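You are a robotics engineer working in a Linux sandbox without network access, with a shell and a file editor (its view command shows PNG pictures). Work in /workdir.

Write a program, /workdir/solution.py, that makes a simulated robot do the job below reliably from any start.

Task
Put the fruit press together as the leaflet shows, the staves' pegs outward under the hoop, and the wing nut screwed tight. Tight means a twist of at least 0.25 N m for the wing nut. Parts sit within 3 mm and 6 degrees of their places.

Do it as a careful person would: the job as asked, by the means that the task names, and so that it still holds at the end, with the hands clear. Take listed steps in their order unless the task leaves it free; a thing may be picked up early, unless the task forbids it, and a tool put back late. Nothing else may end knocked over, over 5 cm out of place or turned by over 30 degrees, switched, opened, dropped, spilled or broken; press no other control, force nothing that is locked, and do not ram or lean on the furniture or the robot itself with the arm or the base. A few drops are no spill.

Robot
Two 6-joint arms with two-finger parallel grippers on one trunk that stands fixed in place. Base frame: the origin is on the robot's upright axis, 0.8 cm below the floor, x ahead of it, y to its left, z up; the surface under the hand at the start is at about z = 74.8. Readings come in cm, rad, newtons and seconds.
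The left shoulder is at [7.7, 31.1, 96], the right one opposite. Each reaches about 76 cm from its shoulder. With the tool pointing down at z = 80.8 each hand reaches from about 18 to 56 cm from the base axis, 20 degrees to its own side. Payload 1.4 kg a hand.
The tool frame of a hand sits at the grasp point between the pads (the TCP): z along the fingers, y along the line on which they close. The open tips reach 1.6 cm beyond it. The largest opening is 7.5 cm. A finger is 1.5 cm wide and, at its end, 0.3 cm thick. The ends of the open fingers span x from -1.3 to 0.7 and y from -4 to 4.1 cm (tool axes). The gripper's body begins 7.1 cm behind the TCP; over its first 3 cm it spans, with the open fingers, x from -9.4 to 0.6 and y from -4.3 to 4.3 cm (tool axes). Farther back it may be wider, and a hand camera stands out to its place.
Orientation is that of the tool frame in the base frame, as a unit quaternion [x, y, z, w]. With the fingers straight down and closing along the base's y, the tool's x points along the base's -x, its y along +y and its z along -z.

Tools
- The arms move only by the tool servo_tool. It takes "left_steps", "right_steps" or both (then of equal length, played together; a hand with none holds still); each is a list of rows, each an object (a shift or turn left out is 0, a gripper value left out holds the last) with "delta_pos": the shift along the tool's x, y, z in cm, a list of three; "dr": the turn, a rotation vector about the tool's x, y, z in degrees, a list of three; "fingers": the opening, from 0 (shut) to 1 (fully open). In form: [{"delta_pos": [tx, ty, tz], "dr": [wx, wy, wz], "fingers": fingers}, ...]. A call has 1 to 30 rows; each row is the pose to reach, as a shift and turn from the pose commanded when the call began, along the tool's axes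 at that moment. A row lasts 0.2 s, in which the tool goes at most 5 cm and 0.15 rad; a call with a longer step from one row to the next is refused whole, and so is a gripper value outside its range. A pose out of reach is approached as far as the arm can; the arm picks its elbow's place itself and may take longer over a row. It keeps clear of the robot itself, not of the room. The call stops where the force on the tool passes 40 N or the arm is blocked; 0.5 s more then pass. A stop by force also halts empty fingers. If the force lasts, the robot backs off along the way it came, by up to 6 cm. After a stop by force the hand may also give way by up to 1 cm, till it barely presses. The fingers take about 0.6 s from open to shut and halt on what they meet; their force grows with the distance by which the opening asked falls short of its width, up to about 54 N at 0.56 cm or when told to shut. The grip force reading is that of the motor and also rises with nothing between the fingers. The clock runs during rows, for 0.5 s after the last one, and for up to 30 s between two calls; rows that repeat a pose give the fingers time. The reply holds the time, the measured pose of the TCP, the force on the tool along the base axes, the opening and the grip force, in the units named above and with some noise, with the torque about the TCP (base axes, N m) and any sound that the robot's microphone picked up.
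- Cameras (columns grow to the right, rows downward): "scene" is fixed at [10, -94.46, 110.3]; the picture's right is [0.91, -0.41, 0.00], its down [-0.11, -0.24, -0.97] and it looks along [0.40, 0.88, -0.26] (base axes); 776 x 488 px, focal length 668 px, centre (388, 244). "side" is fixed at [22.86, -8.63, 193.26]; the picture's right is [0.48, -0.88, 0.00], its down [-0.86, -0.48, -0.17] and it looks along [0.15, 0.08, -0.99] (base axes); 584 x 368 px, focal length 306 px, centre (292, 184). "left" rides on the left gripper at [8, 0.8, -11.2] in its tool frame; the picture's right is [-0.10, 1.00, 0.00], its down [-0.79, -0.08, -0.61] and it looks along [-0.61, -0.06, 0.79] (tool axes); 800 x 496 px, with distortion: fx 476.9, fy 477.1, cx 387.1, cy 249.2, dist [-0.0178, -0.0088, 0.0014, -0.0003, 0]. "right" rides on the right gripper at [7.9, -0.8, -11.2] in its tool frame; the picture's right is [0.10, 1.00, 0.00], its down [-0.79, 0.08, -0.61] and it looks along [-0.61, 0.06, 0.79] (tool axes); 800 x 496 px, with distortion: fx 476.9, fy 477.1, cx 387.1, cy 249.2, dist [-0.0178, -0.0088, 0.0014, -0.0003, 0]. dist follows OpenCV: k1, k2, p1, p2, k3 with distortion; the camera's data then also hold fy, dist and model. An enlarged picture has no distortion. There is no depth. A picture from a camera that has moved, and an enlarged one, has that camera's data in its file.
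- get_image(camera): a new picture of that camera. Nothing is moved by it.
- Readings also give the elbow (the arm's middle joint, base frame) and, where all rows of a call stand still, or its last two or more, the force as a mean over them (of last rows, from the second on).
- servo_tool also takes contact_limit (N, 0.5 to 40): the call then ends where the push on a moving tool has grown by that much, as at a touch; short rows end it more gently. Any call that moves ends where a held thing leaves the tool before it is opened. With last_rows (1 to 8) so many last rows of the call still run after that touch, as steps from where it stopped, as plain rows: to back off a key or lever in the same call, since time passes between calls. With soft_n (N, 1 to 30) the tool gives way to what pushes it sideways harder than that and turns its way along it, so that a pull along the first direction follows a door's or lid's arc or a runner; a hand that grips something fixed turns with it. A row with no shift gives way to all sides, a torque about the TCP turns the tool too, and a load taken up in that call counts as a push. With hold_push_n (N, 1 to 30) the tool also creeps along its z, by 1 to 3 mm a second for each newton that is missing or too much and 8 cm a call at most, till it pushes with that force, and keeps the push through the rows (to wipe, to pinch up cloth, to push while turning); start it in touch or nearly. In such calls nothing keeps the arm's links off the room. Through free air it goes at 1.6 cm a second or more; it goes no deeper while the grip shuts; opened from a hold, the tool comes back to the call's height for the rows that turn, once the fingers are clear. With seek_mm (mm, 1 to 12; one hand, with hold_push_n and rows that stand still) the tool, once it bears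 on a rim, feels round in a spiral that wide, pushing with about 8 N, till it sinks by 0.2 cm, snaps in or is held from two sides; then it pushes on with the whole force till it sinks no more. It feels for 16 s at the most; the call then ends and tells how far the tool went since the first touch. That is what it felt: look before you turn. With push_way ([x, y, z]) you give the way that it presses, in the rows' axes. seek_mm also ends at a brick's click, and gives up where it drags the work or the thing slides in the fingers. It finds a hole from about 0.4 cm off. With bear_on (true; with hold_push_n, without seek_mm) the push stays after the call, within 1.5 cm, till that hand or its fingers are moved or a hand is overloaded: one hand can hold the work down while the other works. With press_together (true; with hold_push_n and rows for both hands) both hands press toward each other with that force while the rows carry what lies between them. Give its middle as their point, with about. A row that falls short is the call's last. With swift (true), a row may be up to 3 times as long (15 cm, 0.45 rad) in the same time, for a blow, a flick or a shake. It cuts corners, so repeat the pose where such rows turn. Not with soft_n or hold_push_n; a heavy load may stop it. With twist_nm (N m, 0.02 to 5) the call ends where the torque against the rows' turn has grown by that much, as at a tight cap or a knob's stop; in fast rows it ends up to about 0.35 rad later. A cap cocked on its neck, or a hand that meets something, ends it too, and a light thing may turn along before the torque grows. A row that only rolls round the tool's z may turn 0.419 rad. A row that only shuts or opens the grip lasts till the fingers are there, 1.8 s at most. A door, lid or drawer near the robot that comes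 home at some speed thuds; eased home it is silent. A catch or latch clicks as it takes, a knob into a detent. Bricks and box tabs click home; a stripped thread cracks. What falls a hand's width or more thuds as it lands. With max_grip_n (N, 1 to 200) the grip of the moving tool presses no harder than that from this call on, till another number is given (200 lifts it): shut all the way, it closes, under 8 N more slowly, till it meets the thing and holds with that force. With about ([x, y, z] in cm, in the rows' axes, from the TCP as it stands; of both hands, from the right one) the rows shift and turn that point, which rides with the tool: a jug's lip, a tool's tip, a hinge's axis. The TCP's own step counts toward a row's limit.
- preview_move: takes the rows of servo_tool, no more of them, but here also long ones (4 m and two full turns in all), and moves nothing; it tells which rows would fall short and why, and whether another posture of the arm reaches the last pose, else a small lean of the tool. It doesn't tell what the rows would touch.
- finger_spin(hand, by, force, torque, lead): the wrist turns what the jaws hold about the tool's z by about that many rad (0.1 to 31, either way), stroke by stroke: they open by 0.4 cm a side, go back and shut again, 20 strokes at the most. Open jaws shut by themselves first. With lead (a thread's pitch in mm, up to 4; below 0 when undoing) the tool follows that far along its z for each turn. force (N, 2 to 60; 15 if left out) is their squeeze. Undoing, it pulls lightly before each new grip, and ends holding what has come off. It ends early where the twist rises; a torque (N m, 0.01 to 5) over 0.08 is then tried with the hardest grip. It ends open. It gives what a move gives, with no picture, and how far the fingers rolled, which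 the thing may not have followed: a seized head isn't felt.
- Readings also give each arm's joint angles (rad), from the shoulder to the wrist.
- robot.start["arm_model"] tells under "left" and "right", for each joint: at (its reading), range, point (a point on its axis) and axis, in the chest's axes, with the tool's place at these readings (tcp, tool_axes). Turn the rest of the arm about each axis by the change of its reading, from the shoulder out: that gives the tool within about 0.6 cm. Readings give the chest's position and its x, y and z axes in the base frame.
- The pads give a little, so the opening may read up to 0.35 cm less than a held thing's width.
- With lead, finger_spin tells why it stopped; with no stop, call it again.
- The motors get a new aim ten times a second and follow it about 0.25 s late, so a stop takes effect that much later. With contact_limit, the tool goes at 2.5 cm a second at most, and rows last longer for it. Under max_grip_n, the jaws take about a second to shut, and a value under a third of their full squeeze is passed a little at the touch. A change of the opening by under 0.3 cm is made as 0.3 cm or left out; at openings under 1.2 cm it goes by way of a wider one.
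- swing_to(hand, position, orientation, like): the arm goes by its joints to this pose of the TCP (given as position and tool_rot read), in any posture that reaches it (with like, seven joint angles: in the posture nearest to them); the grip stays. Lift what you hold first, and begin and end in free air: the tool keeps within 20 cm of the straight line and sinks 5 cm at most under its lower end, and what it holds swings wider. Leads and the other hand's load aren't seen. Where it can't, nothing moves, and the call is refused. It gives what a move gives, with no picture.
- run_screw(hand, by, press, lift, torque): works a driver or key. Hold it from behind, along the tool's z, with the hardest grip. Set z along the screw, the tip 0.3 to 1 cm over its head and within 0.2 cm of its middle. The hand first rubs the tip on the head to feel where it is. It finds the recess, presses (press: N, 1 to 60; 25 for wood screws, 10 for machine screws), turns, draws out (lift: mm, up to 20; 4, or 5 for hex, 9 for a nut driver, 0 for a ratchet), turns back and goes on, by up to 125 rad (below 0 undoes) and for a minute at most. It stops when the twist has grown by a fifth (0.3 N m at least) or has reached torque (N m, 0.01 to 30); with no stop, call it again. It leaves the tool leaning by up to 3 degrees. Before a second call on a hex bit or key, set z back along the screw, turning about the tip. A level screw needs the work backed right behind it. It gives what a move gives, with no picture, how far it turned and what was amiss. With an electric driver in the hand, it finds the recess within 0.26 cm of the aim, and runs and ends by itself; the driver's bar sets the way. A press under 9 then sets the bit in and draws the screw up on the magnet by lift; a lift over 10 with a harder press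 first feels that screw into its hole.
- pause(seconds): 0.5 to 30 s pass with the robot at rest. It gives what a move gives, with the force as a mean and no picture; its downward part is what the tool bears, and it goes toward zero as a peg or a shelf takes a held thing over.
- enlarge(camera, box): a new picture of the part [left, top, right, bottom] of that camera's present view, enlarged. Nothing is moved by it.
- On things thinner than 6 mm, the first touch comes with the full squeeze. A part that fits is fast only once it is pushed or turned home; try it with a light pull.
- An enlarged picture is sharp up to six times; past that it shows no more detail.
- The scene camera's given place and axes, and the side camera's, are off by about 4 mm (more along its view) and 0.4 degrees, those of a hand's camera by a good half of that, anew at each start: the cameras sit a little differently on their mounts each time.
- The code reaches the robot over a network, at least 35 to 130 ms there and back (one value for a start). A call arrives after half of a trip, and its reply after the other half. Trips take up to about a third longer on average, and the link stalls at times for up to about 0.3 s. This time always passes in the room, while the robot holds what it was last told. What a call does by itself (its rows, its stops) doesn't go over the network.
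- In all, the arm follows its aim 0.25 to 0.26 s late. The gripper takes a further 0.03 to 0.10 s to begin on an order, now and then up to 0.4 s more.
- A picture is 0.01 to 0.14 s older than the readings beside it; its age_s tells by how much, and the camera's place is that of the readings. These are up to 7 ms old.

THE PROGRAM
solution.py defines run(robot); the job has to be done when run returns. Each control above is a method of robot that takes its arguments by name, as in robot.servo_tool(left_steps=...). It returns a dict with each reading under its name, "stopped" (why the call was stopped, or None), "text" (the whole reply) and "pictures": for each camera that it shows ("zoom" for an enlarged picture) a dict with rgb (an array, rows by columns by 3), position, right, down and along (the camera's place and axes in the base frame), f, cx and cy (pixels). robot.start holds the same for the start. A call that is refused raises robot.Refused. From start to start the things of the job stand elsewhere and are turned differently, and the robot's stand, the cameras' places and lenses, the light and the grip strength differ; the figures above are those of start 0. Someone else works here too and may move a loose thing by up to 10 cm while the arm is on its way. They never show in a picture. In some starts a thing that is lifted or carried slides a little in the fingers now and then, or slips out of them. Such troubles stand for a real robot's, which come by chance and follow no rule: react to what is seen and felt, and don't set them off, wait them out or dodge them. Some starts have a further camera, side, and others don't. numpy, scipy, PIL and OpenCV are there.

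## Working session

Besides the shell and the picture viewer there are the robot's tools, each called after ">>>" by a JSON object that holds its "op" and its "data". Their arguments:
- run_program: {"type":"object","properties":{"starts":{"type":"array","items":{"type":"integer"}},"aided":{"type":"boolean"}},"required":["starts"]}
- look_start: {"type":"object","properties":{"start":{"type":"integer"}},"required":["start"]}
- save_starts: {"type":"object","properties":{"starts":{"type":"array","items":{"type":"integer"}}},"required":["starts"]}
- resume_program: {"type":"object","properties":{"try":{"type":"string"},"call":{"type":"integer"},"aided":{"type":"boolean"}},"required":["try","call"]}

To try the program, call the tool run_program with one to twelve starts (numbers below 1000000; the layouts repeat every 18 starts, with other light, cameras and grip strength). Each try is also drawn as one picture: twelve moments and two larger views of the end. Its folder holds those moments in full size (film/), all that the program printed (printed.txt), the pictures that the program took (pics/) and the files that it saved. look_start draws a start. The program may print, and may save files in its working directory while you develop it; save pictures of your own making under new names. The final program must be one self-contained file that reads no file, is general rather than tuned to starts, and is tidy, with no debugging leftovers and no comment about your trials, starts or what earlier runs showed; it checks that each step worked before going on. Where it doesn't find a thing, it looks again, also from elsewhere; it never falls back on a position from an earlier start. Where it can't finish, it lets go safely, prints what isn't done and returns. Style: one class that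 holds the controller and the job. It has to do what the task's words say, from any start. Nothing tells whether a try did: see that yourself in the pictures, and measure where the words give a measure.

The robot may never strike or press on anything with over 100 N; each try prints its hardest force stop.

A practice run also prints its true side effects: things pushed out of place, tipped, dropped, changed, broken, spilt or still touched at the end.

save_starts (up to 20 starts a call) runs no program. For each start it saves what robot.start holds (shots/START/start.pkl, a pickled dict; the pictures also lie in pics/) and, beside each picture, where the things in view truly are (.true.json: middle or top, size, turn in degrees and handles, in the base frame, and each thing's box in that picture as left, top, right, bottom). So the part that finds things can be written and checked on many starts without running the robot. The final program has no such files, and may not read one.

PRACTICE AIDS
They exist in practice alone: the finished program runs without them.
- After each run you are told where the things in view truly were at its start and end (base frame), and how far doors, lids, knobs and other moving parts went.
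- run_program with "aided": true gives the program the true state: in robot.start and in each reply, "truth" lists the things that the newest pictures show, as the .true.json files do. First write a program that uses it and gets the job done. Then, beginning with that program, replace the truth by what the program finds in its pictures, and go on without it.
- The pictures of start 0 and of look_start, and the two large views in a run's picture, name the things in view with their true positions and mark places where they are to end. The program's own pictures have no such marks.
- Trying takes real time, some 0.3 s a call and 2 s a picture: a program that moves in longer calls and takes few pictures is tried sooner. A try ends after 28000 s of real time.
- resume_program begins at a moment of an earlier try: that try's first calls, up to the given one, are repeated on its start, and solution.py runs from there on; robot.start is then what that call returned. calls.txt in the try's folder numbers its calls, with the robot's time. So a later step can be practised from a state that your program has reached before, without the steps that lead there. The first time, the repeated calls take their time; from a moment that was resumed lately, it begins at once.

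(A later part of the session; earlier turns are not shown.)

```bash
cd /workdir && cat src/k_job.py src/g_motion.py
```

```text
    # ------------------------------------------------------------ the steps

    def sits(self, thing, seat):
        """Tells whether a part is in a seat; one that has just been put there is judged strictly."""
        step = self.offset(thing, seat) / thing.leeway
        return not thing.lost and length(step[:3]) < 0.3 and length(step[3:]) < 6 * DEG

    def unseated(self, seats):
        return [part for part in self.of_kind(seats[0].kind)
                if not any(self.sits(part, seat) for seat in seats)]

    def in_pan(self, thing):
        return length((thing.pose - self.pan.pose)[:2, 3]) < 10 and thing.pose[2, 3] > FLOOR

    def site_of(self, seat, pan):
        lowest = seat.local[2, 3] - seat.kind.rests[0][2, 3]
        height = seat.depth if any(seat.entry) else SPINDLE_TOP - lowest + 0.4
        site = over(pan @ seat.local, seat.entry, height + 1.2)
        if seat.kind is NUT:
            site[0] = site[0] @ turn(-FIRST_STROKE)
        return site

    def deliver(self, parts, goals):
        """Does the next carry of one of some parts. Gives it, if the part now hangs over a goal."""
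        if self.find_lost():
            return None
        carry = self.best_carry(parts, goals)
        if not carry:
            self.free_up(parts[self.chance.integers(len(parts))], goals)
        elif self.fetch(carry):
            if carry.goal is not None:
                return carry
            self.put_down(carry)
        return None

    def clear_away(self, thing, frames):
        """Does the next carry that gets a part well away from some places."""
        zones = [SimpleNamespace(pose=frame, kind=altered(PAN, blocks=[column(15, both(20))]))
                 for frame in frames]
        carry = self.deliver([thing], self.free_sites(thing, zones) or self.free_sites(thing))
        if carry:
            self.put_down(carry)

    def free_up(self, thing, goals):
        """For a part that can't be taken as it stands: clears a neighbour away, or nudges it."""
        for other in self.known():
            if other.kind.mass and other.parent is None and 0 < apart(other.pose, thing.pose)[0] < 25:
                other.lost = True
                helps = self.best_carry([thing], goals)
                other.lost = False
                if helps and self.best_carry([other], self.free_sites(other)):
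                    self.clear_away(other, [thing.pose, self.pan.pose])
                    return
        self.nudge(thing)

    def press_hoop(self):
        """Presses the hoop onto the pegs if it hangs on the staves above them. Tells if it did."""
        hoop = self.of_kind(HOOP)[0]
        step = self.offset(hoop, HOOP_SEATS[0])
        if length(step[:2]) > 0.8 or not 0.1 + 0.03 * hoop.fumbled < step[2] < 2.1 or hoop.fumbled > 6:
            return False
        hoop.fumbled += 1
        push = pressing(hoop)
        for arm in sorted(self.arms, key=lambda arm: length(push.tips[0] - self.foot(arm))):
            path = self.finger_path(arm, hoop, push)
            if path is not None and self.poke(arm, hoop, push, path):
                self.set_gap(arm, FULL_GAP)
                hoop.lost = not self.watch(arm, hoop, DROP, helpers=True)
                self.note("pressed hoop", step[2].round(2), (self.offset(hoop, HOOP_SEATS[0]) * [1, 1, 1, 57, 57, 57]).round(2), level=0)  # DEV
                break
        return True

    def install(self, seats):
        """Does the next carry that gets the parts of a kind into their seats."""
        parts, loose = self.of_kind(seats[0].kind), self.unseated(seats)
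        free = [seat for seat in seats if not any(self.sits(part, seat) for part in parts)]
        carry = self.deliver([*filter(self.in_pan, loose)] or loose,
                             [self.site_of(seat, self.pan.pose) for seat in free])
        if carry and self.insert(carry, free[carry.goal]):
            self.release(carry, self.pan)
            self.note("  LEFT", carry.thing.kind.name, (self.offset(carry.thing, free[carry.goal]) * [1, 1, 1, 57, 57, 57]).round(2))  # DEV

    def build_up(self):
        """Does the leaflet's steps in their order. If one comes undone, the later parts go out again."""
        tries = np.zeros(len(LEAFLET_STEPS))
        while True:
            self.find_lost()
            if self.press_hoop():
                continue
            step = next((k for k, seats in enumerate(LEAFLET_STEPS) if self.unseated(seats)), None)
            if step is None:
                return
            kinds = [seats[0].kind for seats in LEAFLET_STEPS[step:]]
            if not tries[step]: self.keep("before " + kinds[0].name)  # DEV
            tries[step] += 1
            if tries[step] > 15 + 5 * len(self.of_kind(kinds[0])):
                raise Stuck(f"a {kinds[0].name} won't go into its place")
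            later = [part for kind in kinds[1:] for part in self.of_kind(kind) if self.in_pan(part)]
            if later:
                self.note("UNDO", later[-1].kind.name, "for", kinds[0].name, level=0)  # DEV
                self.clear_away(later[-1], [self.pan.pose])
            else:
                self.install(LEAFLET_STEPS[step])

    # ------------------------------------------------------------ the pan

    def seat_costs(self, seat, pans, earlier):
        """For some poses of the pan, how awkward it is to fill a seat after the earlier ones."""
        kind, grips, site = seat.kind, seat.kind.grips, self.site_of(seat, np.eye(4))
        near = pose(self.foot(self.arms[0]) + 27 * X)
        obstacles = [altered(other, pose=near @ other.local) for other in earlier]
        obstacles.append(altered(self.pan, pose=near))
        homes, best = [self.nearer_arm(part.pose) for part in self.of_kind(kind)], 25
        for twin in kind.twins:
            steep = ((site[-1] @ twin @ grips.tools)[:, 2, 2] < -0.8) & (grips.costs < 1)
            crowd = np.where(steep, self.crowding(self.arms[0], seat, near @ site @ twin, steep, obstacles),
                             np.inf)
            for arm in self.arms:
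                detour = CARRY_COST * np.mean([home is not arm for home in homes])
                costs = self.reach_costs(arm, pans[:, None] @ site @ twin, altered(grips, costs=crowd))
                best = np.minimum(best, costs.min(1) + detour)
        return best

    def best_shift(self):
        """By how much the pan should slide so that the arms reach all its seats well."""
        steps = np.arange(-16, 17, 2)
        shifts = np.array([(x, y, 0) for x in steps[steps < 3] for y in steps], float)
        on_table = self.table[cell_of(self.pan.pose[:3, 3] + shifts)[:2]] > 11
        shifts = shifts[on_table | ~shifts.any(1)]
        pans = np.array([pose(shift + 0.5 * X) @ self.pan.pose for shift in shifts])
        costs, earlier = 6 * shifts.any(1) + 0.5 * length(shifts), []
        hands = pans[:, None] @ [raised(seat.local, HOVER) @ FLIPS[0] @ pose(-PAD) for seat in NUT_SEATS]
        turns = [(slack(arm.chain, self.postures(arm, hands)) > 0.05).sum(1) for arm in self.arms]
        costs += 10 * np.maximum(7 - np.max(turns, 0), 0)
        for seats in LEAFLET_STEPS[:-1]:
            costs += sum(self.seat_costs(seat, pans, earlier) for seat in seats)
            earlier = earlier + seats
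        for k, shift in enumerate(shifts):
            if shift.any():
                costs[k] += sum(CARRY_COST if thing.kind.mass else np.inf for thing in self.in_the_way(self.pan, sliding(shift)))
        self.note("pan", self.pan.pose[:2, 3].round(), "shift", shifts[costs.argmin()], costs.min().round(), costs[~shifts.any(1)].round(), level=0)  # DEV
        return shifts[costs.argmin()]

    def drag(self, carry, place):
        """Slides the pan, held by its spindle, to a place; the hand bears some of its weight."""
        arm, pan, pull = carry.arm, self.pan, 9
        first = arm.pose
        goal = first[:3, 3] + (place - pan.pose[:3, 3]) * (1, 1, 0)
        for _ in range(20):
            way = (goal - arm.pose[:3, 3]) * (1, 1, 0)
            if length(way) < 0.8:
                break
            aim = goal - unit(way) * max(length(way) - 2, 0)
            arm.force = pull * unit(way) + 7 * UP
            if not self.follow(arm, self.line(arm, pose(aim, first[:3, :3])), pace=0.4, free=False):
                break
            self.note("  drag", round(pull, 1), (arm.pose[:3, 3] - aim).round(1), round(apart(arm.pose, first)[1] / DEG), self.reply[arm.name + "_contact_force"], arm.gap)  # DEV
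            pull = np.clip(pull + 1.5 * (aim - arm.pose[:3, 3]) @ unit(way), 0, 28)
        arm.force = np.zeros(3)
        self.relax(arm)
        self.attach(pan, None, pose(pan.pose[:3, 3] * (1, 1, 0)) @ turn(heading(pan.pose[:, 0])),
                    [0.6, 0.6, 0.03, 0.002, 0.002, 0.1])
        arm.load = None
        self.set_gap(arm, 4)
        self.follow(arm, self.line(arm, raised(arm.pose, 1) @ pose(-5 * UP)), pace=0.4)
        views = []
        for view in self.circle_round(arm, apply(pan.pose, UP * 4), 3):
            self.find_pan(view)
            views.append(view)
        self.check_spout(views)
        self.review(views)

    def draw_pan_near(self):
        """Where the pan is too far off for the work, clears a way and draws it nearer."""
        pan, shift = self.pan, None
        for _ in range(25):
            if self.find_lost() or shift is None:
                shift = self.best_shift()
            if not shift.any():
                return
            way = np.array([pose(part * shift) @ pan.pose for part in (1 / 3, 2 / 3, 1)])
            blocking = [thing for thing in self.in_the_way(self.pan, sliding(shift)) if thing.kind.mass]
            carry = self.plan(pan, [way], [])
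            if not blocking and np.isinf(carry.cost):
                blocking = sorted(self.things[3:], key=lambda thing: apart(thing.pose, way[-1])[0])
            if blocking:
                self.clear_away(blocking[0], way)
            elif self.take(carry):
                self.note("drag", carry.text, level=0)  # DEV
                self.drag(carry, pan.pose[:3, 3] + shift + 0.5 * unit(shift))
                shift = None
        raise Stuck("the pan can't be drawn within reach")

    # ------------------------------------------------------------ the wing nut

    def on_spindle(self, nut, angles=(0,), rise=0.0):
        """The nut's poses set straight on the spindle, screwed on by angles and then raised."""
        local = inverse(self.pan.pose) @ nut.pose
        return np.array([self.pan.pose @ turn(heading(local[:, 0]) - angle)
                         @ pose(UP * (local[2, 3] - PITCH * angle / (2 * np.pi) + rise))
                         for angle in angles])

    def stroke(self, arm, angle, pace):
        """Screws the held nut on, with a light push. Tells whether it ran freely."""
        frames = self.on_spindle(arm.load, np.linspace(0, angle, 14)[1:], -0.2)
        done = self.bring(arm, frames, pace=pace, free=False, twist_nm=0.25)
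        self.note("  stroke", round(angle, 2), (difference(inverse(self.pan.pose) @ arm.load.pose, np.eye(4)) * [1, 1, 1, 57, 57, 57]).round(2), "J6 %.2f" % arm.joints[5], self.reply[arm.name + "_contact_force"], self.reply[arm.name + "_moment"], arm.gap)  # DEV
        return done and self.reply[arm.name + "_moment"][2] < 0.3

    def next_stroke(self, nut):
        """The grip from above with which the nut can be turned farthest."""
        angles, options = np.linspace(0, 3.5, 36), []
        for arm, k in itertools.product(self.arms, np.flatnonzero(NUT.grips.tools[:, 2, 2] < -0.99)):
            grip = NUT.grips.tools[k]
            free = np.min([slack(arm.chain, self.postures(arm, self.on_spindle(nut, angles, rise) @ grip))
                           for rise in (0, HOVER)], 0) > 0.04
            angle = min(angles[1] * np.cumprod(free).sum() - 0.3, np.pi)
            options.append(SimpleNamespace(
                arm=arm, thing=nut, twin=np.eye(4), grip=grip, gap=NUT.grips.gaps[k], angle=angle,
                cost=3 * NUT.grips.costs[k] + 0.02 * apart(arm.pose, nut.pose)[0] - angle))
        return min(options, key=lambda option: option.cost)

    def tighten(self, arm):
        """Twists the held nut on in small steps. Tells whether it has taken the full twist."""
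        axis, first = pose(arm.load.local[:3, 3]), arm.pose
        for _ in range(25):
            command = backward(arm.chain, forward(arm.chain, arm.command) @ axis @ turn(0.02) @ inverse(axis))
            if apart(arm.pose, first)[1] > 0.2 or slack(arm.chain, command[None]) < 0.01 \
                    or not self.play(arm, np.tile(command, (3, 1))):
                break
            self.note("  tighten", arm.joints[5].round(3), (arm.command - arm.joints)[5].round(3), self.reply[arm.name + "_contact_force"], self.reply[arm.name + "_moment"], arm.gap)  # DEV
            if self.reply[arm.name + "_moment"][2] > NUT_TWIST:
                return True
        return False

    def screw_nut(self):
        """Sets the nut on the spindle, runs it down by half turns and tightens it."""
        nut, pan, twists, tight = self.of_kind(NUT)[0], self.pan, 0, False
        for _ in range(60):
            self.find_lost()
            x, y, height = (inverse(pan.pose) @ nut.pose)[:3, 3]
            self.note("nut", (difference(inverse(pan.pose) @ nut.pose, np.eye(4)) * [1, 1, 1, 57, 57, 57]).round(2), tight, level=int(not tight))  # DEV
            if tight and np.hypot(x, y) < 0.5 and height < NUT_HOME + 0.2:
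                return
            twists, tight = twists + tight, False
            if twists > 3:
                break
            if np.hypot(x, y) > 0.5 or height > NUT_SEATS[0].local[2, 3] + 0.4:
                carry = self.deliver([nut], [self.site_of(seat, pan.pose) for seat in NUT_SEATS])
                if not carry or not self.insert(carry, NUT_SEATS[carry.goal]):
                    continue
                self.stroke(carry.arm, FIRST_STROKE, 0.5)
            else:
                carry = self.next_stroke(nut)
                if not self.take(carry):
                    nut.lost = False
                    continue
                if not self.stroke(carry.arm, carry.angle, 1 if height > NUT_HOME + 0.2 else 0.35):
                    tight = self.tighten(carry.arm)
            self.loosen(pan, SHIFT / 5)
            self.release(carry, pan)
        raise Stuck("the wing nut isn't screwed home")

    # ------------------------------------------------------------ the whole job

    def let_go(self):
        """Puts down what the hands hold and takes them out of the way."""
        for arm in sorted(self.arms, key=lambda arm: not arm.load):
            try:
                if arm.load:
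                    self.put_aside(arm)
                self.park(arm)
            except (Stuck, self.robot.Refused) as trouble:
                print(f"The {arm.name} hand isn't clear: {trouble}")

    def work(self):
        try:
            self.survey()
            self.keep("surveyed")  # DEV
            self.draw_pan_near()
            self.build_up()
            self.keep("before nut")  # DEV
            self.screw_nut()
            print("The press is put together and the wing nut is tight.")
        except (Stuck, self.robot.Refused) as trouble:
            self.keep("stuck")  # DEV
            undone = [seats[0].kind.name for seats in LEAFLET_STEPS if self.unseated(seats)]
            print(f"Stopped: {trouble}. Not done: {', '.join(undone + [NUT.name])}.")
        self.let_go()
        self.keep("end")  # DEV

    # ------------------------------------------------------------ moving

    def postures(self, arm, tools):
        """The joint readings at which the tool truly has these poses."""
        joints = backward(arm.chain, inverse(arm.base.pose) @ tools)
        return joints - self.bend(arm, joints - arm.offsets.local)

    def tools(self, arm, joints):
        return arm.base.pose @ forward(arm.chain, joints + self.bend(arm, joints))

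    def clearance(self, arm, joints, gap, obstacles, carried=None):
        """For each posture, the room around the arm and what it carries (points in tool axes)."""
        middles, radii = arm_balls(arm.chain, joints + self.bend(arm, joints), gap, carried)
        middles = apply(arm.base.pose, middles)
        distances = np.minimum(middles - self.space[0], self.space[1] - middles).min(-1)
        low, high = middles.min((0, 1)), middles.max((0, 1))
        for thing in obstacles:
            origin, reach = thing.pose[:3, 3], thing.kind.size + 4
            if length(np.clip(origin, low, high) - origin) < reach + 4:
                near = length(middles - origin) < reach + radii
                if near.any():
                    distances[near] = np.minimum(distances[near], distance_to(
                        thing.kind.blocks, apply(inverse(thing.pose), middles[near])))
        return (distances - radii).min(1)

    def room(self, arm, joints):
        """The clearance of an arm as it now is, with its load, at these postures."""
        carried = apply(arm.load.local, arm.load.kind.outline) if arm.load else None
        return self.clearance(arm, joints, arm.gap, self.scenery(arm, arm.load), carried)

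    def play(self, arm, commands, gap=None, **options):
        """Sends joint commands as rows. Tells whether the arm did them all."""
        for first in range(0, len(commands), 20):
            chunk = commands[first:first + 20]
            rows = [{"delta_pos": step[:3, 3].tolist(), "dr": (rotvec(step[:3, :3]) / DEG).tolist()}
                    for step in inverse(forward(arm.chain, arm.command)) @ forward(arm.chain, chunk)]
            if gap is not None:
                rows[0]["fingers"] = float(np.clip(gap / FULL_GAP, 0, 1))
            self.read(self.robot.servo_tool(**{arm.name + "_steps": rows}, **options))
            arm.command = chunk[-1]
            self.trace(arm, chunk)  # DEV
            if self.reply["stopped"] or "out of reach" in self.reply["text"]:
                self.note("STOPPED", self.reply["stopped"], [l for l in self.reply["text"].splitlines() if "reach" in l], arm.joints.round(2), level=0)  # DEV
                for each in self.arms:
                    each.command, each.in_step = each.joints, False
                return False
        return True

    def sag(self, arm, joints):
        """What the command has to add so that the arm bears its load and exerts its force."""
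        torques = np.zeros_like(joints) + 0.01 * arm.force @ jacobian(arm.chain, arm.joints)[:3]
        if arm.load:
            weight = 5, arm.load.kind.mass, apply(arm.chain.tool, arm.load.local[:3, 3])
            torques -= weight_torques(arm.chain, joints, [weight])
        return torques / STIFFNESS

    def follow(self, arm, path, pace=1.0, rest=2, free=True, **options):
        """Goes through postures, with each joint's command ahead by its friction.

        The friction is learnt from where moves through free air end.
        """
        path = np.vstack([arm.joints, path])
        fine = along(path, np.linspace(0, len(path) - 1, 24 * len(path)))
        sag = self.sag(arm, fine)
        leads = [np.clip(arm.command - arm.joints - sag[0], *arm.friction)]
        for step in np.diff(fine, axis=0):
            leads.append(np.clip(leads[-1] + 15 * step, *arm.friction))
        commands = np.vstack([arm.command, fine + sag + leads])
        commands = np.clip(commands, *(arm.chain.limits + (0.005, -0.005)).T)
        done = self.play(arm, paced(arm.chain, commands, pace, rest), **options)
        if done and free and rest:
            arm.friction += 0.2 * (leads[-1] == arm.friction) * np.clip(fine[-1] - arm.joints, -0.01, 0.01)
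            arm.in_step &= np.abs(fine[-1] - arm.joints).max() < 0.04
        self.note("   follow", arm.name, ((arm.joints - fine[-1]) * 1000).round(0), (leads[-1] * 1000).round(0), (arm.pose - self.tools(arm, fine[-1]))[:3, 3].round(2), level=3)  # DEV
        return done

    def line(self, arm, *tools):
        """The postures along straight lines from where the tool is through these poses."""
        return self.postures(arm, straight([arm.pose, *tools]))

    def get_in_step(self, arm):
        """After a stop the commanded pose isn't known; a swing in free air sets it anew."""
        if not arm.in_step:
            joints = arm.joints + self.sag(arm, arm.joints)
            self.note('swing', arm.name)  # DEV
            target = self.chest @ forward(arm.chain, joints)
            try:
                self.read(self.robot.swing_to(
                    hand=arm.name, position=target[:3, 3].tolist(),
                    orientation=Rotation.from_matrix(target[:3, :3]).as_quat().tolist(),
                    like=self.reply[arm.name + "_joint angles"]))
            except self.robot.Refused as error:
                self.note("swing refused", error)  # DEV
                return
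            arm.command, arm.in_step = joints, not self.reply["stopped"]

    def route(self, arm, goal):
        """A short path to a posture that keeps well clear of everything, or None."""
        ends = np.array([arm.joints, goal])
        low, high = (arm.chain.limits + (0.05, -0.05)).T
        rooms, places = self.room(arm, ends), forward(arm.chain, ends)
        lifts = [backward(arm.chain, np.array([raised(place, h) for h in (0, 4, 8, 13, 20)]))
                 for place in places]
        vias = np.array(list(itertools.product(*lifts)))
        stations = np.concatenate([np.linspace(k, k + 1, n, endpoint=False)
                                   for k, n in enumerate((7, 16, 7))])
        for noise in (None, 0, 0.25, 0.2, 0.12, 0.3, 0.12, 0.06):
            if noise:
                vias = best[1:3] + noise * self.chance.normal(size=(30, 2, 6)) * self.chance.random((30, 2, 1))
                vias[0] = best[1:3]
            paths = np.array([[ends[0], *np.clip(pair, np.maximum(low, (-9, -9, 0.6, -9, 0, -9)), high), goal]
                              for pair in (vias[:1] if noise is None else vias)])
            joints = np.array([along(path, stations) for path in paths])
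            room = self.room(arm, joints.reshape(-1, 6)).reshape(len(paths), -1)
            tools = forward(arm.chain, joints)
            distance, angle = apart(tools[:, :, None], places)
            wanted = np.minimum((0.8 * rooms + 0.15 * (distance + 10 * angle)).min(2), 3)
            lack = np.maximum(wanted - room, -12 * slack(arm.chain, joints)).max(1, initial=0)
            choice = np.argmin(row_counts(tools).sum(1) + 15 * lack + 30 * lack ** 2)
            best = paths[choice]
            if lack[choice] < (0.01 if noise is None else 0.3):
                break
        self.note("   route", noise, lack[choice].round(2), room[choice].min().round(2), rooms.round(1), level=3)  # DEV
        return best[1:] if room[choice].min() > min(rooms.min() - 0.3, 0.8) else None

    def travel(self, arm, goal, **options):
        self.get_in_step(arm)
        path = self.route(arm, goal)
        return path is not None and self.follow(arm, path, **options)

    def approach(self, arm, goal, **options):
        """Travels to a posture, after the other arm has swung aside if it is close to that."""
        other = self.other(arm)
        joints = other.joints - other.side * np.outer(np.arange(0, 1.5, 0.25), np.eye(6)[0])
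        (mine, thick), (theirs, thickness) = (arm_balls(each.chain, postures, FULL_GAP, None)
                                              for each, postures in ((arm, goal[None]), (other, joints)))
        gaps = (length(theirs[:, :, None] - mine) - thick - thickness[:, None]).min((1, 2))
        choice = np.argmax(np.minimum(gaps, 6) + 5 * np.minimum(self.room(other, joints), 2))
        if choice and gaps[0] < 4:
            self.note("make way", other.name, gaps.round(1), choice)  # DEV
            self.travel(other, joints[choice], rest=0)
        return self.travel(arm, goal, **options)

    def set_gap(self, arm, gap, rows=3, **options):
        return self.play(arm, np.tile(arm.command, (rows, 1)), gap, **options)

    def relax(self, arm):
        """Takes the strain off an arm, so that it doesn't spring when it lets go."""
        self.play(arm, paced(arm.chain, np.array([arm.command, arm.joints]), 0.5, 0))

    def foot(self, arm):
        """The point at the table's level about which an arm swings."""
        return apply(arm.base.pose, arm.chain.points[0]) * (1, 1, 0)

    def nearer_arm(self, frame):
        return min(self.arms, key=lambda arm: length(frame[:3, 3] - self.foot(arm)))

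    def other(self, arm):
        return self.arms[arm is self.arms[0]]

    def viewpoints(self, arm, point, distances):
        """Postures in which the hand's camera sees a point past the fingers, and their costs."""
        tools = np.array([pose(point) @ turn(azimuth) @ turn(np.pi - slant, X) @ pose(-UP * distance)
                          for azimuth in circle(16) for slant in (0.2, 0.45, 0.7, 0.95)
                          for distance in distances])
        tools = (tools[:, None] @ np.array([turn(roll) for roll in circle(16)])
                 @ turn(-0.27, X) @ inverse(arm.camera.local)).reshape(-1, 4, 4)
        joints = self.postures(arm, tools)
        good = (slack(arm.chain, joints) > 0.08) & (tools[:, 2, 3] > 19) & (tools[:, 0, 3] > 24)
        good &= (joints[:, 1] > -0.9) & (joints[:, 2] < 2.5) & (tools[:, 1, 3] * -arm.side < 58)
        return joints[good], 3 * (1 + tools[good, 2, 2]) + 0.04 * length(tools[good, :3, 3] - point)

    def go_to_best(self, arm, joints, costs, **options):
        """Travels to the cheapest of some postures that has room."""
        joints = joints[np.argsort(costs)[:120]]
        return len(joints) and any(self.travel(arm, goal, **options)
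                                   for goal in joints[self.room(arm, joints) > 3][:3])

    def park(self, arm):
        """Takes an arm aside and up, with its camera on the pan."""
        joints, _ = self.viewpoints(arm, apply(self.pan.pose, 8 * UP), (45, 53, 61))
        home = np.array([30, -44 * arm.side, 34])
        costs = length(self.tools(arm, joints)[:, :3, 3] - home) + 4 * np.abs(joints[:, 5])
        costs += 50 * (self.clearance(arm, joints, arm.gap, []) < 3)
        if length(joints[costs < costs.min() + 5] - arm.joints).min() > 0.1:
            self.go_to_best(arm, joints, costs, rest=0)

    def look(self, arm, point, earlier=(), distance=33):
        """A view of a point by a hand's camera, from another posture than the earlier ones."""
        joints, costs = self.viewpoints(arm, point, (distance, distance + 6, distance + 12))
        costs += 0.6 * length(joints - arm.joints)
        for posture in earlier:
            costs += 3 * np.exp(-length(joints - posture) ** 2)
        self.go_to_best(arm, joints, costs, gap=None if arm.load else FULL_GAP)
        return self.picture(arm.name)
```

```bash
cd /workdir && cat src/h_find.py; cat tools/dev.py; cat virt_all; cat tools/virt.py
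```

```text
    # ------------------------------------------------------------ finding

    def prepare(self, views, *left_out):
        """Draws into views all that is known, so that a search attends to the rest."""
        known = [thing for thing in self.known() if not among(thing, left_out)]
        for view in views:
            view.drawing = render(view, view.robot + known, blank(view))

    def guesses(self, kind, views, stances, spread, count, hunches=()):
        """Likely poses of a kind in prepared views, the best first, each with the views it is in."""
        top = np.nanmin([np.max([apply(stance, kind.outline)[:, 2] for stance in stances]) + 1, 16])
        volume, guesses = volume_of(kind.stuff, views, self.table > -12, top), []
        for frame in [*hunches, *guesses_for(kind, volume, stances, count)]:
            near = [chosen for guess, chosen in guesses if apart(guess.pose, frame)[0] < 3]
            chosen = near[0] if near else best_views(SimpleNamespace(kind=kind, pose=frame), views, 5)
            guesses.append((try_out(kind, frame, chosen, spread), chosen))
        return sorted(guesses, key=lambda pair: -pair[0].merit)

    def search(self, kind, views, stances, hunches=()):
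        """Looks in views for the lost things of a kind: anywhere in these stances, and at hunches."""
        lost = [thing for thing in self.of_kind(kind) if thing.lost]
        if not lost:
            return
        self.prepare(views)
        anyhow, wanted = np.isnan(stances[0][2, 3]), len(lost)
        spread = np.diag([0.6] * 3 + [0.15] * 3 if anyhow else
                         [0.7, 0.7, 0.3, 0.02, 0.02, min(0.25, 1.2 / kind.size)])
        for guess, chosen in self.guesses(kind, views, stances, spread, 3 * wanted + 6 + 14 * anyhow, hunches):
            self.note("  guess", kind.name, guess.pose[:3, 3].round(1), round(heading(guess.pose[:, 0]) / DEG), guess.pose[2, :3].round(1), round(guess.support, 2), round(guess.merit, 2), level=2)  # DEV
            if lost and 0.38 < guess.support < 0.7 and self.has_room(guess):
                guess = try_around(kind, guess.pose, chosen, spread)
                self.note("  guess better", kind.name, guess.pose[:3, 3].round(1), round(heading(guess.pose[:, 0]) / DEG), guess.pose[2, :3].round(1), round(guess.support, 2), round(guess.merit, 2), level=2)  # DEV
            if lost and guess.support > FOUND and guess.merit > 0.08 and self.has_room(guess):
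                thing = lost.pop(0)
                self.attach(thing, self.pan if self.in_pan(guess) else None, guess.pose, spread.diagonal() / 2)
                thing.lost, thing.peg = False, 0
                thing.support = guess.support, guess.merit  # DEV
        if len(lost) < wanted:
            self.search(kind, views, stances, hunches)

    def doubled(self, thing):
        return any(other is not thing and not other.lost and apart(thing.pose, other.pose)[0] < 1.8
                   for other in self.of_kind(thing.kind))

    def has_room(self, guess):
        others = self.scenery(*self.arms)
        sunk = apply(guess.pose, guess.kind.outline)[:, 2].min() < -0.8
        return not (sunk or self.doubled(guess) or any(overlaps(guess, other) for other in others))

    def turns_of(self, thing, views, count):
        """Fits of a thing turned to some directions, beginning with its present one."""
        self.prepare(views, thing)
        views, spread = best_views(thing, views, 8 // count + 5), np.diag([0.3, 0.3, 0.2, 0.02, 0.02, 0.15])
        return [try_out(thing.kind, thing.pose @ turn(angle), views, spread) for angle in circle(count)]

    def check_spout(self, views):
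        """Tells from views which way the pan's spout points."""
        pan, best = self.pan, max(self.turns_of(self.pan, views, 16), key=lambda guess: guess.merit)
        pan.local = pan.local @ turn(heading((inverse(pan.pose) @ best.pose)[:, 0]))
        self.loosen(pan, [0, 0, 0, 0, 0, 0.05])
        self.refresh()

    def check_peg(self, stave, views):
        """Weighs up on which side views show a stave's peg, and turns the stave round if need be."""
        own, other = self.turns_of(stave, views, 2)
        stave.peg = min(stave.peg, 1) + own.peg - other.peg
        self.note("  peg", round(own.peg, 2), round(other.peg, 2), round(stave.peg, 2), level=int(stave.peg > 0))  # DEV
        if stave.peg < 0:
            stave.local, stave.peg = stave.local @ turn(np.pi), -stave.peg
            self.refresh()

    def find_fingers(self, arm, view):
        """Learns from the fingers' outline how a camera sits on its hand."""
        edges = visible_edges(view, self.draw(view), arm)
        keep = ~edges.own.all(1) & (edges.points[:, 2] > -4.6)
        fit = self.match(view, arm, altered(edges, **{
            key: getattr(edges, key)[keep] for key in ("points", "across", "stuffs", "own")}))
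        self.note("  fingers", arm.name, round(fit.support, 2), arm.camera.local[:3, 3].round(2), level=2)  # DEV
        if fit.support > FOUND:
            self.learn(fit)

    def find_pan(self, view):
        """Finds the pan in a view, however far off it was thought to be. Tells if it is known."""
        pan = self.pan
        self.observe(view)
        if not pan.lost and (not pan.fit or pan.fit.support > 0.65):
            return True
        self.prepare([view], pan)
        spread = np.diag([1, 1, 0.7, 0.05, 0.05, 0.25])
        guesses = [try_around(PAN, guess.pose, [view], spread)
                   for guess, _ in self.guesses(PAN, [view], turned_round(PAN.rests, 5), spread, 9)[:2]]
        guess = max(guesses, key=lambda guess: guess.merit, default=None)
        self.note("  pan guess", guess and (guess.pose[:3, 3].round(1), round(guess.support, 2)), pan.pose[:3, 3].round(1))  # DEV
        if guess and guess.support > FOUND:
            if pan.lost:
                self.attach(pan, None, pose(guess.pose[:3, 3] * (1, 1, 0)), [3, 3, 0.01, 0.001, 0.001, 0])
                pan.lost = False
            self.take_over(view, guess.pose)
            self.observe(view)
        return not pan.lost

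    def take_over(self, view, frame):
        """Learns that a view shows the pan at frame: the camera is off, or the pan has been moved."""
        pan, rough = self.pan, np.diag([4.0] * 3 + [0] * 3)
        step = np.r_[frame[:3, 3] - pan.pose[:3, 3], 0, 0, 0]
        if step @ np.linalg.solve(np.eye(6) + rough @ self.against(pan, view.camera)[0], rough @ step) > 12:
            self.loosen(pan, [5, 5, 0, 0, 0, 0])
        pan.local = pan.local @ turn((heading((inverse(pan.pose) @ frame)[:, 0]) + np.pi / 8)
                                     % (np.pi / 4) - np.pi / 8)
        self.loosen(pan, [0, 0, 0, 0, 0, 0.15])
        doubt, ties = self.against(pan, view.camera)
        self.learn(SimpleNamespace(information=rough, pull=rough @ step, doubt=doubt, ties=ties))

    def circle_round(self, arm, point, count):
        """Views of a point from several postures, one after the other."""
        self.park(self.other(arm))
        earlier = []
        for _ in range(count):
            yield self.look(arm, point, earlier)
            earlier.append(arm.joints)

    def sweep(self, arm, earlier=()):
        """Views of an arm's half of the table, each of what the views before it show least."""
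        self.park(self.other(arm))
        spots = SPOTS + 4 * UP
        ahead, aside, _ = np.moveaxis(spots - self.middle, -1, 0)
        wanted = 4.0 * (np.abs(ahead + 2) < 24) * (np.abs(arm.side * aside + 30) < 30) * (spots[..., 0] > 16)
        for _ in range(12):
            self.prepare(earlier)
            wanted = np.maximum(wanted - sum(in_sight(view, spots)[1] for view in earlier), 0)
            lack = ndimage.gaussian_filter(wanted ** 2, 6 / CELL, mode="constant")
            if lack.max() < 0.5:
                break
            spot = spots.reshape(-1, 3)[lack.argmax()]
            wanted -= 0.5 * (length(spots - spot) < 8)
            earlier = [self.look(arm, spot + self.chance.uniform(-2, 2, 3), [arm.joints])]
            self.note("  sweep", arm.name, spot[:2].round(), lack.max().round(1), level=2)  # DEV
            yield from earlier

    def from_outside(self, points):
        """Views of points by the cameras that stand in the room."""
        for name in sorted(self.cameras.keys() - {arm.name for arm in self.arms}):
            yield from filter(None, (self.close_up(name, point, 32) for point in points))

    def observed(self, views):
        result = []
        for view in views:
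            self.observe(view)
            result.append(view)
        return result

    def review(self, views):
        """Goes over views again, for the sake of the things that were found in them."""
        now = self.reply
        for view in views:
            self.read(view.reply)
            self.observe(view)
        self.read(now)

    def overview(self):
        for arm in self.arms:
            self.park(arm)
        return self.observed(self.from_outside([self.middle + (0, y, 4) for y in (0, -32, 32)]))

    def survey(self):
        """Learns the arms' errors on the pan, then finds all other things."""
        pan, start = self.pan, self.robot.start["pictures"]
        for arm in self.arms:
            self.find_fingers(arm, self.view_of(arm.name, start[arm.name]))
        first = (self.view_of(name, start[name]) for name in ("scene", "side") if name in start)
        if not any(map(self.find_pan, itertools.chain(first, *map(self.sweep, self.arms)))):
            raise Stuck("the pan can't be found")
        self.middle, views = pan.pose[:3, 3], []
        self.space = self.middle + FIRST_SPACE
        for arm in self.arms[::-1]:
            for view in self.circle_round(arm, apply(pan.pose, UP * 4), 5):
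                self.find_fingers(arm, view)
                self.find_pan(view)
                if not views:
                    self.check_spout([view])
                views.append(view)
        for arm in self.arms:
            views += self.observed(self.sweep(arm, views))
        views += self.overview()
        self.check_spout(views)
        self.review(views)
        self.prepare(views)
        self.table = table_top(views)
        self.keep("survey", views)  # DEV
        for kind in (RACK, LEAFLET, STAVE, DRILLED, BLOCK, PLATE, HOOP, DISC, NUT, RACK):
            self.search(kind, views, turned_round(kind.rests[:1], kind.size))
        self.review(views)
        for stave in self.of_kind(STAVE):
            self.check_peg(stave, views)
        edges = SPOTS[0, self.table[cell_of(self.middle)[0]] > -1, 1]
        self.space[0, 1:] = min(self.space[0, 1], *edges), -0.4
        self.space[1, 1] = max(self.space[1, 1], *edges)

    def find_lost(self):
        """Finds the parts that aren't where they were thought. Tells whether there were any."""
        parts = [thing for thing in self.things if len(thing.kind.grips.gaps)]
        for part in parts:
            steady = part.parent is None or part.parent is self.pan and not self.pan.unseen
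            part.lost |= steady and (part.unseen > 1 + bool(part.parent) or self.doubled(part))
        lost = [part for part in parts if part.lost]
        for part in lost:
            if part.lost:
                self.find_again(part)
        return bool(lost)

    def find_again(self, thing):
        """Looks for a lost part around its last place, then from elsewhere and all over."""
        kind, arm, point, views = thing.kind, self.nearer_arm(thing.pose), thing.pose[:3, 3] * (1, 1, 0.3), []
        self.note("LOOK FOR", kind.name, point.round(), thing.unseen, level=0)  # DEV
        tours = [self.circle_round(arm, point, 3), self.circle_round(self.other(arm), point, 2)]
        for tour in tours * bool(point.any()) + [self.sweep(arm), self.sweep(self.other(arm))]:
            views += self.observed(tour) + self.observed(self.from_outside([point]))
            self.keep("look", views)  # DEV
            hunches = [thing.pose @ turn(angle) for angle in circle(16 if kind is NUT else 2)]
            self.search(kind, views, turned_round(kind.rests, kind.size), hunches * bool(thing.parent))
            self.search(kind, views, ANYHOW, hunches[:1])
            if not thing.lost:
                self.review(best_views(thing, views, 4))
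                if kind is STAVE:
                    self.check_peg(thing, views)
                self.note("  found", thing.pose[:3, 3].round(1), thing.pose[2, :3].round(2), np.round(thing.support, 2), level=0)  # DEV
                return
        raise Stuck(f"a {kind.name} can't be found")

import sys,os,pickle,json,time,glob
sys.path.insert(0,'/workdir/tools')
exec(compile(''.join(open(f).read() for f in sorted(glob.glob('/workdir/src/*.py'))),'/workdir/tmp/all.py','exec'))
open('/workdir/tmp/all.py','w').write(''.join(open(f).read() for f in sorted(glob.glob('/workdir/src/*.py'))))
from mont import mont
from truth import truth
np.set_printoptions(precision=3,suppress=True,linewidth=200)
exec(open('/workdir/tools/devfun.py').read())
def records(path):
    R=[]
    with open(path+'/rec.pkl','rb') as f:
        while True:
            try: R.append(pickle.load(f))
            except EOFError: return R
def decoded(r): return {**r,'pictures':{c:{**p,'rgb':cv2.imdecode(p['rgb'],1)} for c,p in r['pictures'].items()}}
class Loose:
    """replays a record picture by picture"""
    Refused=KeyError
    def __init__(s,path): s.R=records(path); s.start=decoded(s.R[0][2]); s.n=0
    def __getattr__(s,name):
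        def f(**k):
            j=next(i for i in range(s.n+1,len(s.R)) if s.R[i][0] in('get_image','enlarge'))
            if name in('get_image','enlarge'):
                j=next(i for i in range(j,len(s.R)) if s.R[i][1].get('camera')==k['camera']); s.R.insert(s.n+1,s.R.pop(j)) if s.R[j-1][0]=='enlarge' else None
                s.n=next(i for i in range(s.n+1,len(s.R)) if s.R[i][0] in('get_image','enlarge')); return decoded(s.R[s.n][2])
            return next(s.R[i][2] for i in range(j,-1,-1) if 'left_position' in s.R[i][2])
        return f
Press.debug=lambda s,v:None; Press.trace=lambda s,*a:None; Press.keep=lambda s,*a:None
Press.note=lambda s,*a,level=1:print(*a) if level<=VERB[0] else None
VERB=[1]
def surveyed(path):
    P=Press(Loose(path)); out=[]
    def keep(n,v): out.append(v); raise StopIteration
    P.keep=keep; P.route=lambda arm,goal:goal[None]
    try: P.survey()
    except StopIteration: pass
    return P,out[0]
def refit(P,views,kind,make,par,rounds=6,sig=.3):
    """fits shape parameters; make(**par) gives a shape"""
    names=list(par); p0=dict(par)
    for it in range(rounds):
        s=kind.shape=make(**par); D=[]
        for n in names:
            e=make(**{**par,n:par[n]+1e-4}).ends; D.append((e[s.edge,0]+s.along[:,None]*(e[s.edge,1]-e[s.edge,0])-s.points)/1e-4)
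        D=np.array(D); H=np.eye(len(names))/sig**2; g=np.array([p0[n]-par[n] for n in names])/sig**2; sup=[]
        for v,others,things in views:
            d=render(v,others,blank(v))
            for t in things:
                e=visible_edges(v,d,t)
                if len(e.points)<30: continue
                W=np.diag([.1]*3+[.004]*3)**2; f=fit_edges(v,t.pose,e,W); sup.append(f.support)
                blur=max(1.2,6*(1-1.3*it/rounds))*v.f/apart(v.pose,t.pose)[0]/13
                pl,wo=find_steps(v,e,project(v,apply(t.pose,e.points))[0],int(3*blur)+2); b=wo*np.exp(-.5*((pl-(f.slopes@f.step)[:,None]*(it>rounds/2))/blur)**2)
                m=pl[np.arange(len(b)),b.argmax(1)]; w=b.max(1)/(b.max(1)+.25)/blur**2/3
                J=np.c_[f.slopes,np.einsum('pnj,nj->np',D[:,e.index],f.slopes[:,:3]@t.pose[:3,:3])]
                A=J.T*w@J; c=J.T*w@m; K=A[6:,:6]@inverse(A[:6,:6]+inverse(W)); H+=A[6:,6:]-K@A[:6,6:]; g+=c[6:]-K@c[:6]
        for n,x in zip(names,np.linalg.solve(H,g)): par[n]+=float(x)
        print(np.mean(sup).round(2),end=' ')
    print(kind.name,{n:round(x,2) for n,x in par.items()})
def traces(path):
    R=[]
    with open(path+'/trace.pkl','rb') as f:
        while True:
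            try: R.append(pickle.load(f))
            except EOFError: return R
def start_of(path): return pickle.load(open(path+'/rec.pkl','rb'))[2]
_KINDS=[PAN,PLATE,BLOCK,DRILLED,STAVE,HOOP,DISC,NUT,RACK,LEAFLET]
class _Up(pickle.Unpickler):
    def persistent_load(s,n): return next(k for k in _KINDS if k.name==n)
def state(folder,n):
    P=Press.__new__(Press); d,P.extra=_Up(open(f'/workdir/runs/{folder}/st/{n}.pkl','rb')).load(); vars(P).update(d); return P
def plan_map(P,sites=(),out='tmp/a.jpg',k=3):
    im=np.where(P.table>0,230,90).astype(np.uint8)
    im=cv2.cvtColor(cv2.resize(im,None,fx=k,fy=k,interpolation=0),cv2.COLOR_GRAY2BGR)
    def dot(p,c,r=0): q=((p-CORNER)/CELL*k).astype(int); cv2.circle(im,(int(q[1]),int(q[0])),r,c,-1)
    for t in P.things:
        if not t.lost:
            for p in apply(t.pose,t.kind.shape.points): dot(p,(0,0,255))
    for s in sites: dot(s[-1][:3,3],(0,160,0),2)
    for a in P.arms: dot(P.foot(a)+(5,0,0),(255,0,0),5)
    im=im[::-1,::-1]
    if out: cv2.imwrite(out,im)
    return im
class _Pk(pickle.Pickler):
    def persistent_id(s,o): return next((k.name for k in _KINDS if k is o),None) if type(o) is SimpleNamespace else None
def cached(folder):
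    f=f'/workdir/tmp/sv_{folder}.pkl'
    if not os.path.exists(f):
        P,views=surveyed('/workdir/runs/'+folder)
        for v in views: del v.drawing
        _Pk(open(f,'wb')).dump(({k:v for k,v in vars(P).items() if k not in('robot','keep','route')},views))
    P=Press.__new__(Press); d,views=_Up(open(f,'rb')).load(); vars(P).update(d); P.prepare(views); return P,views
def end_truth(folder):
    import re
    L=int(folder.split('start')[1]); T=[dict(t) for t in truth(L%18)]
    if L==49: [t for t in T if t['name']=='press pan'][0]['centre']=np.add([t for t in T if t['name']=='press pan'][0]['centre'],(-2.5,-5.4,0))
    return T
def true_things(P,L):
    T=truth(L%18); z=[t for t in T if t['name']=='press pan'][0]; G=P.pan.pose@inverse(true_pose(z))
    return [SimpleNamespace(kind=KIND[t['name']],pose=G@true_pose(t)) for t in T]
def found(folder):
    P=Press.__new__(Press); d,views=_Up(open(f'/workdir/tmp/fd_{folder}.pkl','rb')).load(); vars(P).update(d); P.prepare(views); return P,views
def crops(P,views,point,things,out='tmp/a.jpg',r=14,cols=6,w=260):
    ims=[]
    for k,v in enumerate(views):
        px,d=project(v,np.array(point,float))
        if d<3 or not inside(v,px,-30): continue
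        im=overlay(P,v,1,things); h=int(r*v.f/d); im=cv2.getRectSubPix(im,(2*h,2*h),tuple(map(float,np.clip(px,0,v.size-1))))
        im=cv2.resize(im,(w,w),interpolation=cv2.INTER_CUBIC); cv2.putText(im,str(k),(5,20),0,.7,(255,255,255),2); ims.append(im)
    while len(ims)%cols: ims.append(np.zeros((w,w,3),np.uint8))
    cv2.imwrite(out,np.vstack([np.hstack(ims[i:i+cols]) for i in range(0,len(ims),cols)]))
#!/bin/bash
F=($(ls /workdir/tmp/fd_*.pkl | sed 's/.*fd_//; s/.pkl//')); n=$((${#F[@]}/2))
./py exp/t_virt.py ${F[@]:0:$n} > tmp/o1.txt 2>&1 & ./py exp/t_virt.py ${F[@]:$n} > tmp/o2.txt 2>&1; wait; cat tmp/o1.txt tmp/o2.txt | cut -c1-420
"""a kinematic stand-in for the robot"""
from dev import *
def virtual(P):
    e=SPOTS[0,P.table[cell_of(P.middle)[0]]>-1,1]; P.space=P.middle+FIRST_SPACE; P.space[0,1:]=min(P.space[0,1],*e),-.4; P.space[1,1]=max(P.space[1,1],*e); P.moves=0; P.out=[]
    for t in P.things: t.peg=1; t.unseen=0; t.leeway=.72
    def follow(arm,path,gap=None,**k):
        if gap is not None: arm.gap=gap
        path=np.vstack([arm.joints,path]); fine=along(path,np.linspace(0,len(path)-1,max(30,len(path))))
        s=slack(arm.chain,fine).min()
        if s<0.0: P.out.append('SLACK%.2f(%s)'%(s,sys._getframe(1).f_code.co_name+'<'+sys._getframe(2).f_code.co_name))
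        arm.joints=arm.command=path[-1]; P.refresh(); P.moves+=1; return True
    P.follow=follow
    take=P.take
    def _take(c):
        P.carry=c; r=take(c); P.out.append('%s%s%s'%(c.arm.name[0].upper(),c.thing.kind.name[:2],'%d'%c.cost if r else '!FAIL')); return r
    P.take=_take
    def set_gap(arm,gap,*a,**k): arm.gap=P.carry.gap-.1 if gap==0 else gap; return True
    P.set_gap=set_gap; P.relax=lambda a:None; P.watch=lambda *a,**k:True
    route=P.route
    def _route(arm,goal):
        r=route(arm,goal)
        if r is None: P.out.append('NOROUTE(%s)'%sys._getframe(2).f_code.co_name)
        return r
    P.route=_route
    release=P.release
    def _release(c,parent):
        P.bring(c.arm,raised(c.thing.pose,.33)[None]); release(c,parent)
    P.release=_release
    def drag(c,place):
        P.bring(c.arm,pose(place,P.pan.pose[:3,:3])[None]); P.attach(P.pan,None,P.pan.pose,SHIFT); c.arm.load=None; c.arm.gap=4
        P.follow(c.arm, P.line(c.arm, raised(c.arm.pose, 1) @ pose(-5 * UP))); P.out.append('pan@%d,%d'%tuple(place[:2]))
    P.drag=drag
    def again(t): t.lost=False; P.out.append('NUDGED')
    P.find_again=again
    return P
def fixed(f):
    P,views=found(f); L=int(f.split('start')[1])
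    if L!=49:
        for t,s in zip(P.of_kind(STAVE),[t for t in true_things(P,L) if t.kind is STAVE]): t.local=s.pose; t.lost=False
    P.refresh(); return virtual(P)
def job(P):
    P.draw_pan_near()
    P.build_up()
    nut=P.of_kind(NUT)[0]
    for _ in range(5):
        c=P.deliver([nut],[P.site_of(s,P.pan.pose) for s in NUT_SEATS])
        if c: break
    P.insert(c,NUT_SEATS[c.goal]); P.bring(c.arm,P.on_spindle(nut,[.4,.8])); P.release(c,P.pan)
    for _ in range(3):
        c=P.next_stroke(nut); P.take(c); P.out[-1]+='/%.1f'%c.angle; P.bring(c.arm,P.on_spindle(nut,np.linspace(0,c.angle,14),-.33)); P.release(c,P.pan)
```

```bash
cd /workdir && ./lg 027_start73 200 | tail -n +300 | grep -v "poked\|refit\|CHECK\|LOOK" ; ls runs/027_start73 runs/027_start73/film runs/027_start73/st; grep -n "STOPPED" runs/027_start73/log.txt
```

```text
[1488|830|436] nudge hoop [ 0.1 -3.   0.   0.  -0.  -0. ] [-0.02  1.23  0.8   1.03  1.53  1.29]
[1521|846|446]   found [57.7 29.5  0.7] [-0. -0.  1.] [0.7  1.11]
[1521|846|446] nudge hoop [ 0.1  6.   0.  -0.   0.   0. ] [-0.    1.23  0.81  1.02  1.59 -1.27]
[1555|863|456]   found [57.7 34.1  0.8] [ 0. -0.  1.] [0.69 1.05]
[1555|863|456] nudge hoop [-4.1  8.   0.   0.  -0.   0. ] [-0.13  1.27  0.71  1.08  1.56 -0.56]
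[1590|878|466]   found [54.  40.7  0.8] [ 0. -0.  1.] [0.7  1.12]
[1590|878|466] nudge hoop [-8.9  1.6  0.  -0.  -0.  -0. ] [-0.3   1.1   1.05  1.    1.56  0.45]
[1624|894|476]   found [46.7 41.8  0.8] [-0. -0.  1.] [0.68 1.1 ]
[1624|894|476] nudge hoop [-8.9  1.   0.  -0.   0.   0. ] [-0.22  0.76  1.73  0.67  1.56 -1.2 ]
[1665|911|486]   found [39.6 42.9  0.7] [ 0. -0.  1.] [0.63 0.86]
[1665|911|486] nudge hoop [-1.2 -2.7  0.   0.  -0.  -0. ] [-0.26  0.7   1.84  0.62  1.57  0.11]
[1697|927|496]   found [39.  41.4  0.7] [ 0. -0.  1.] [0.65 1.01]
[1704|928|496] END real 1399 cpu 181
runs/027_start73:
calls.txt
dbg
film
film.png
log.txt
pics
printed.txt
rec.pkl
solution.py
st
trace.pkl

runs/027_start73/film:
00_0s.png
01_43s.png
02_102s.png
03_183s.png
04_293s.png
05_405s.png
06_625s.png
07_857s.png
08_1055s.png
09_1246s.png
10_1535s.png
11_1705s.png

runs/027_start73/st:
111.pkl
152.pkl
194.pkl
271.pkl
289.pkl
308.pkl
346.pkl
602.pkl
618.pkl
634.pkl
650.pkl
668.pkl
684.pkl
700.pkl
717.pkl
73.pkl
733.pkl
750.pkl
766.pkl
782.pkl
798.pkl
814.pkl
830.pkl
846.pkl
863.pkl
878.pkl
894.pkl
911.pkl
927.pkl
928.pkl
445:[285|143|126] STOPPED stopped in row 7 (right hand): the held thing left the tool; the commanded pose is now the measured one [] [-0.32  0.98  1.04  0.77  1.43 -0.4 ]
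678:[485|277|177] STOPPED stopped in row 18 (right hand): the force on the tool passed its limit at 40 N (the readings are from after the stop); the commanded pose is now the measured one [] [-0.25  1.11  1.1   0.58  1.45 -1.8 ]
```

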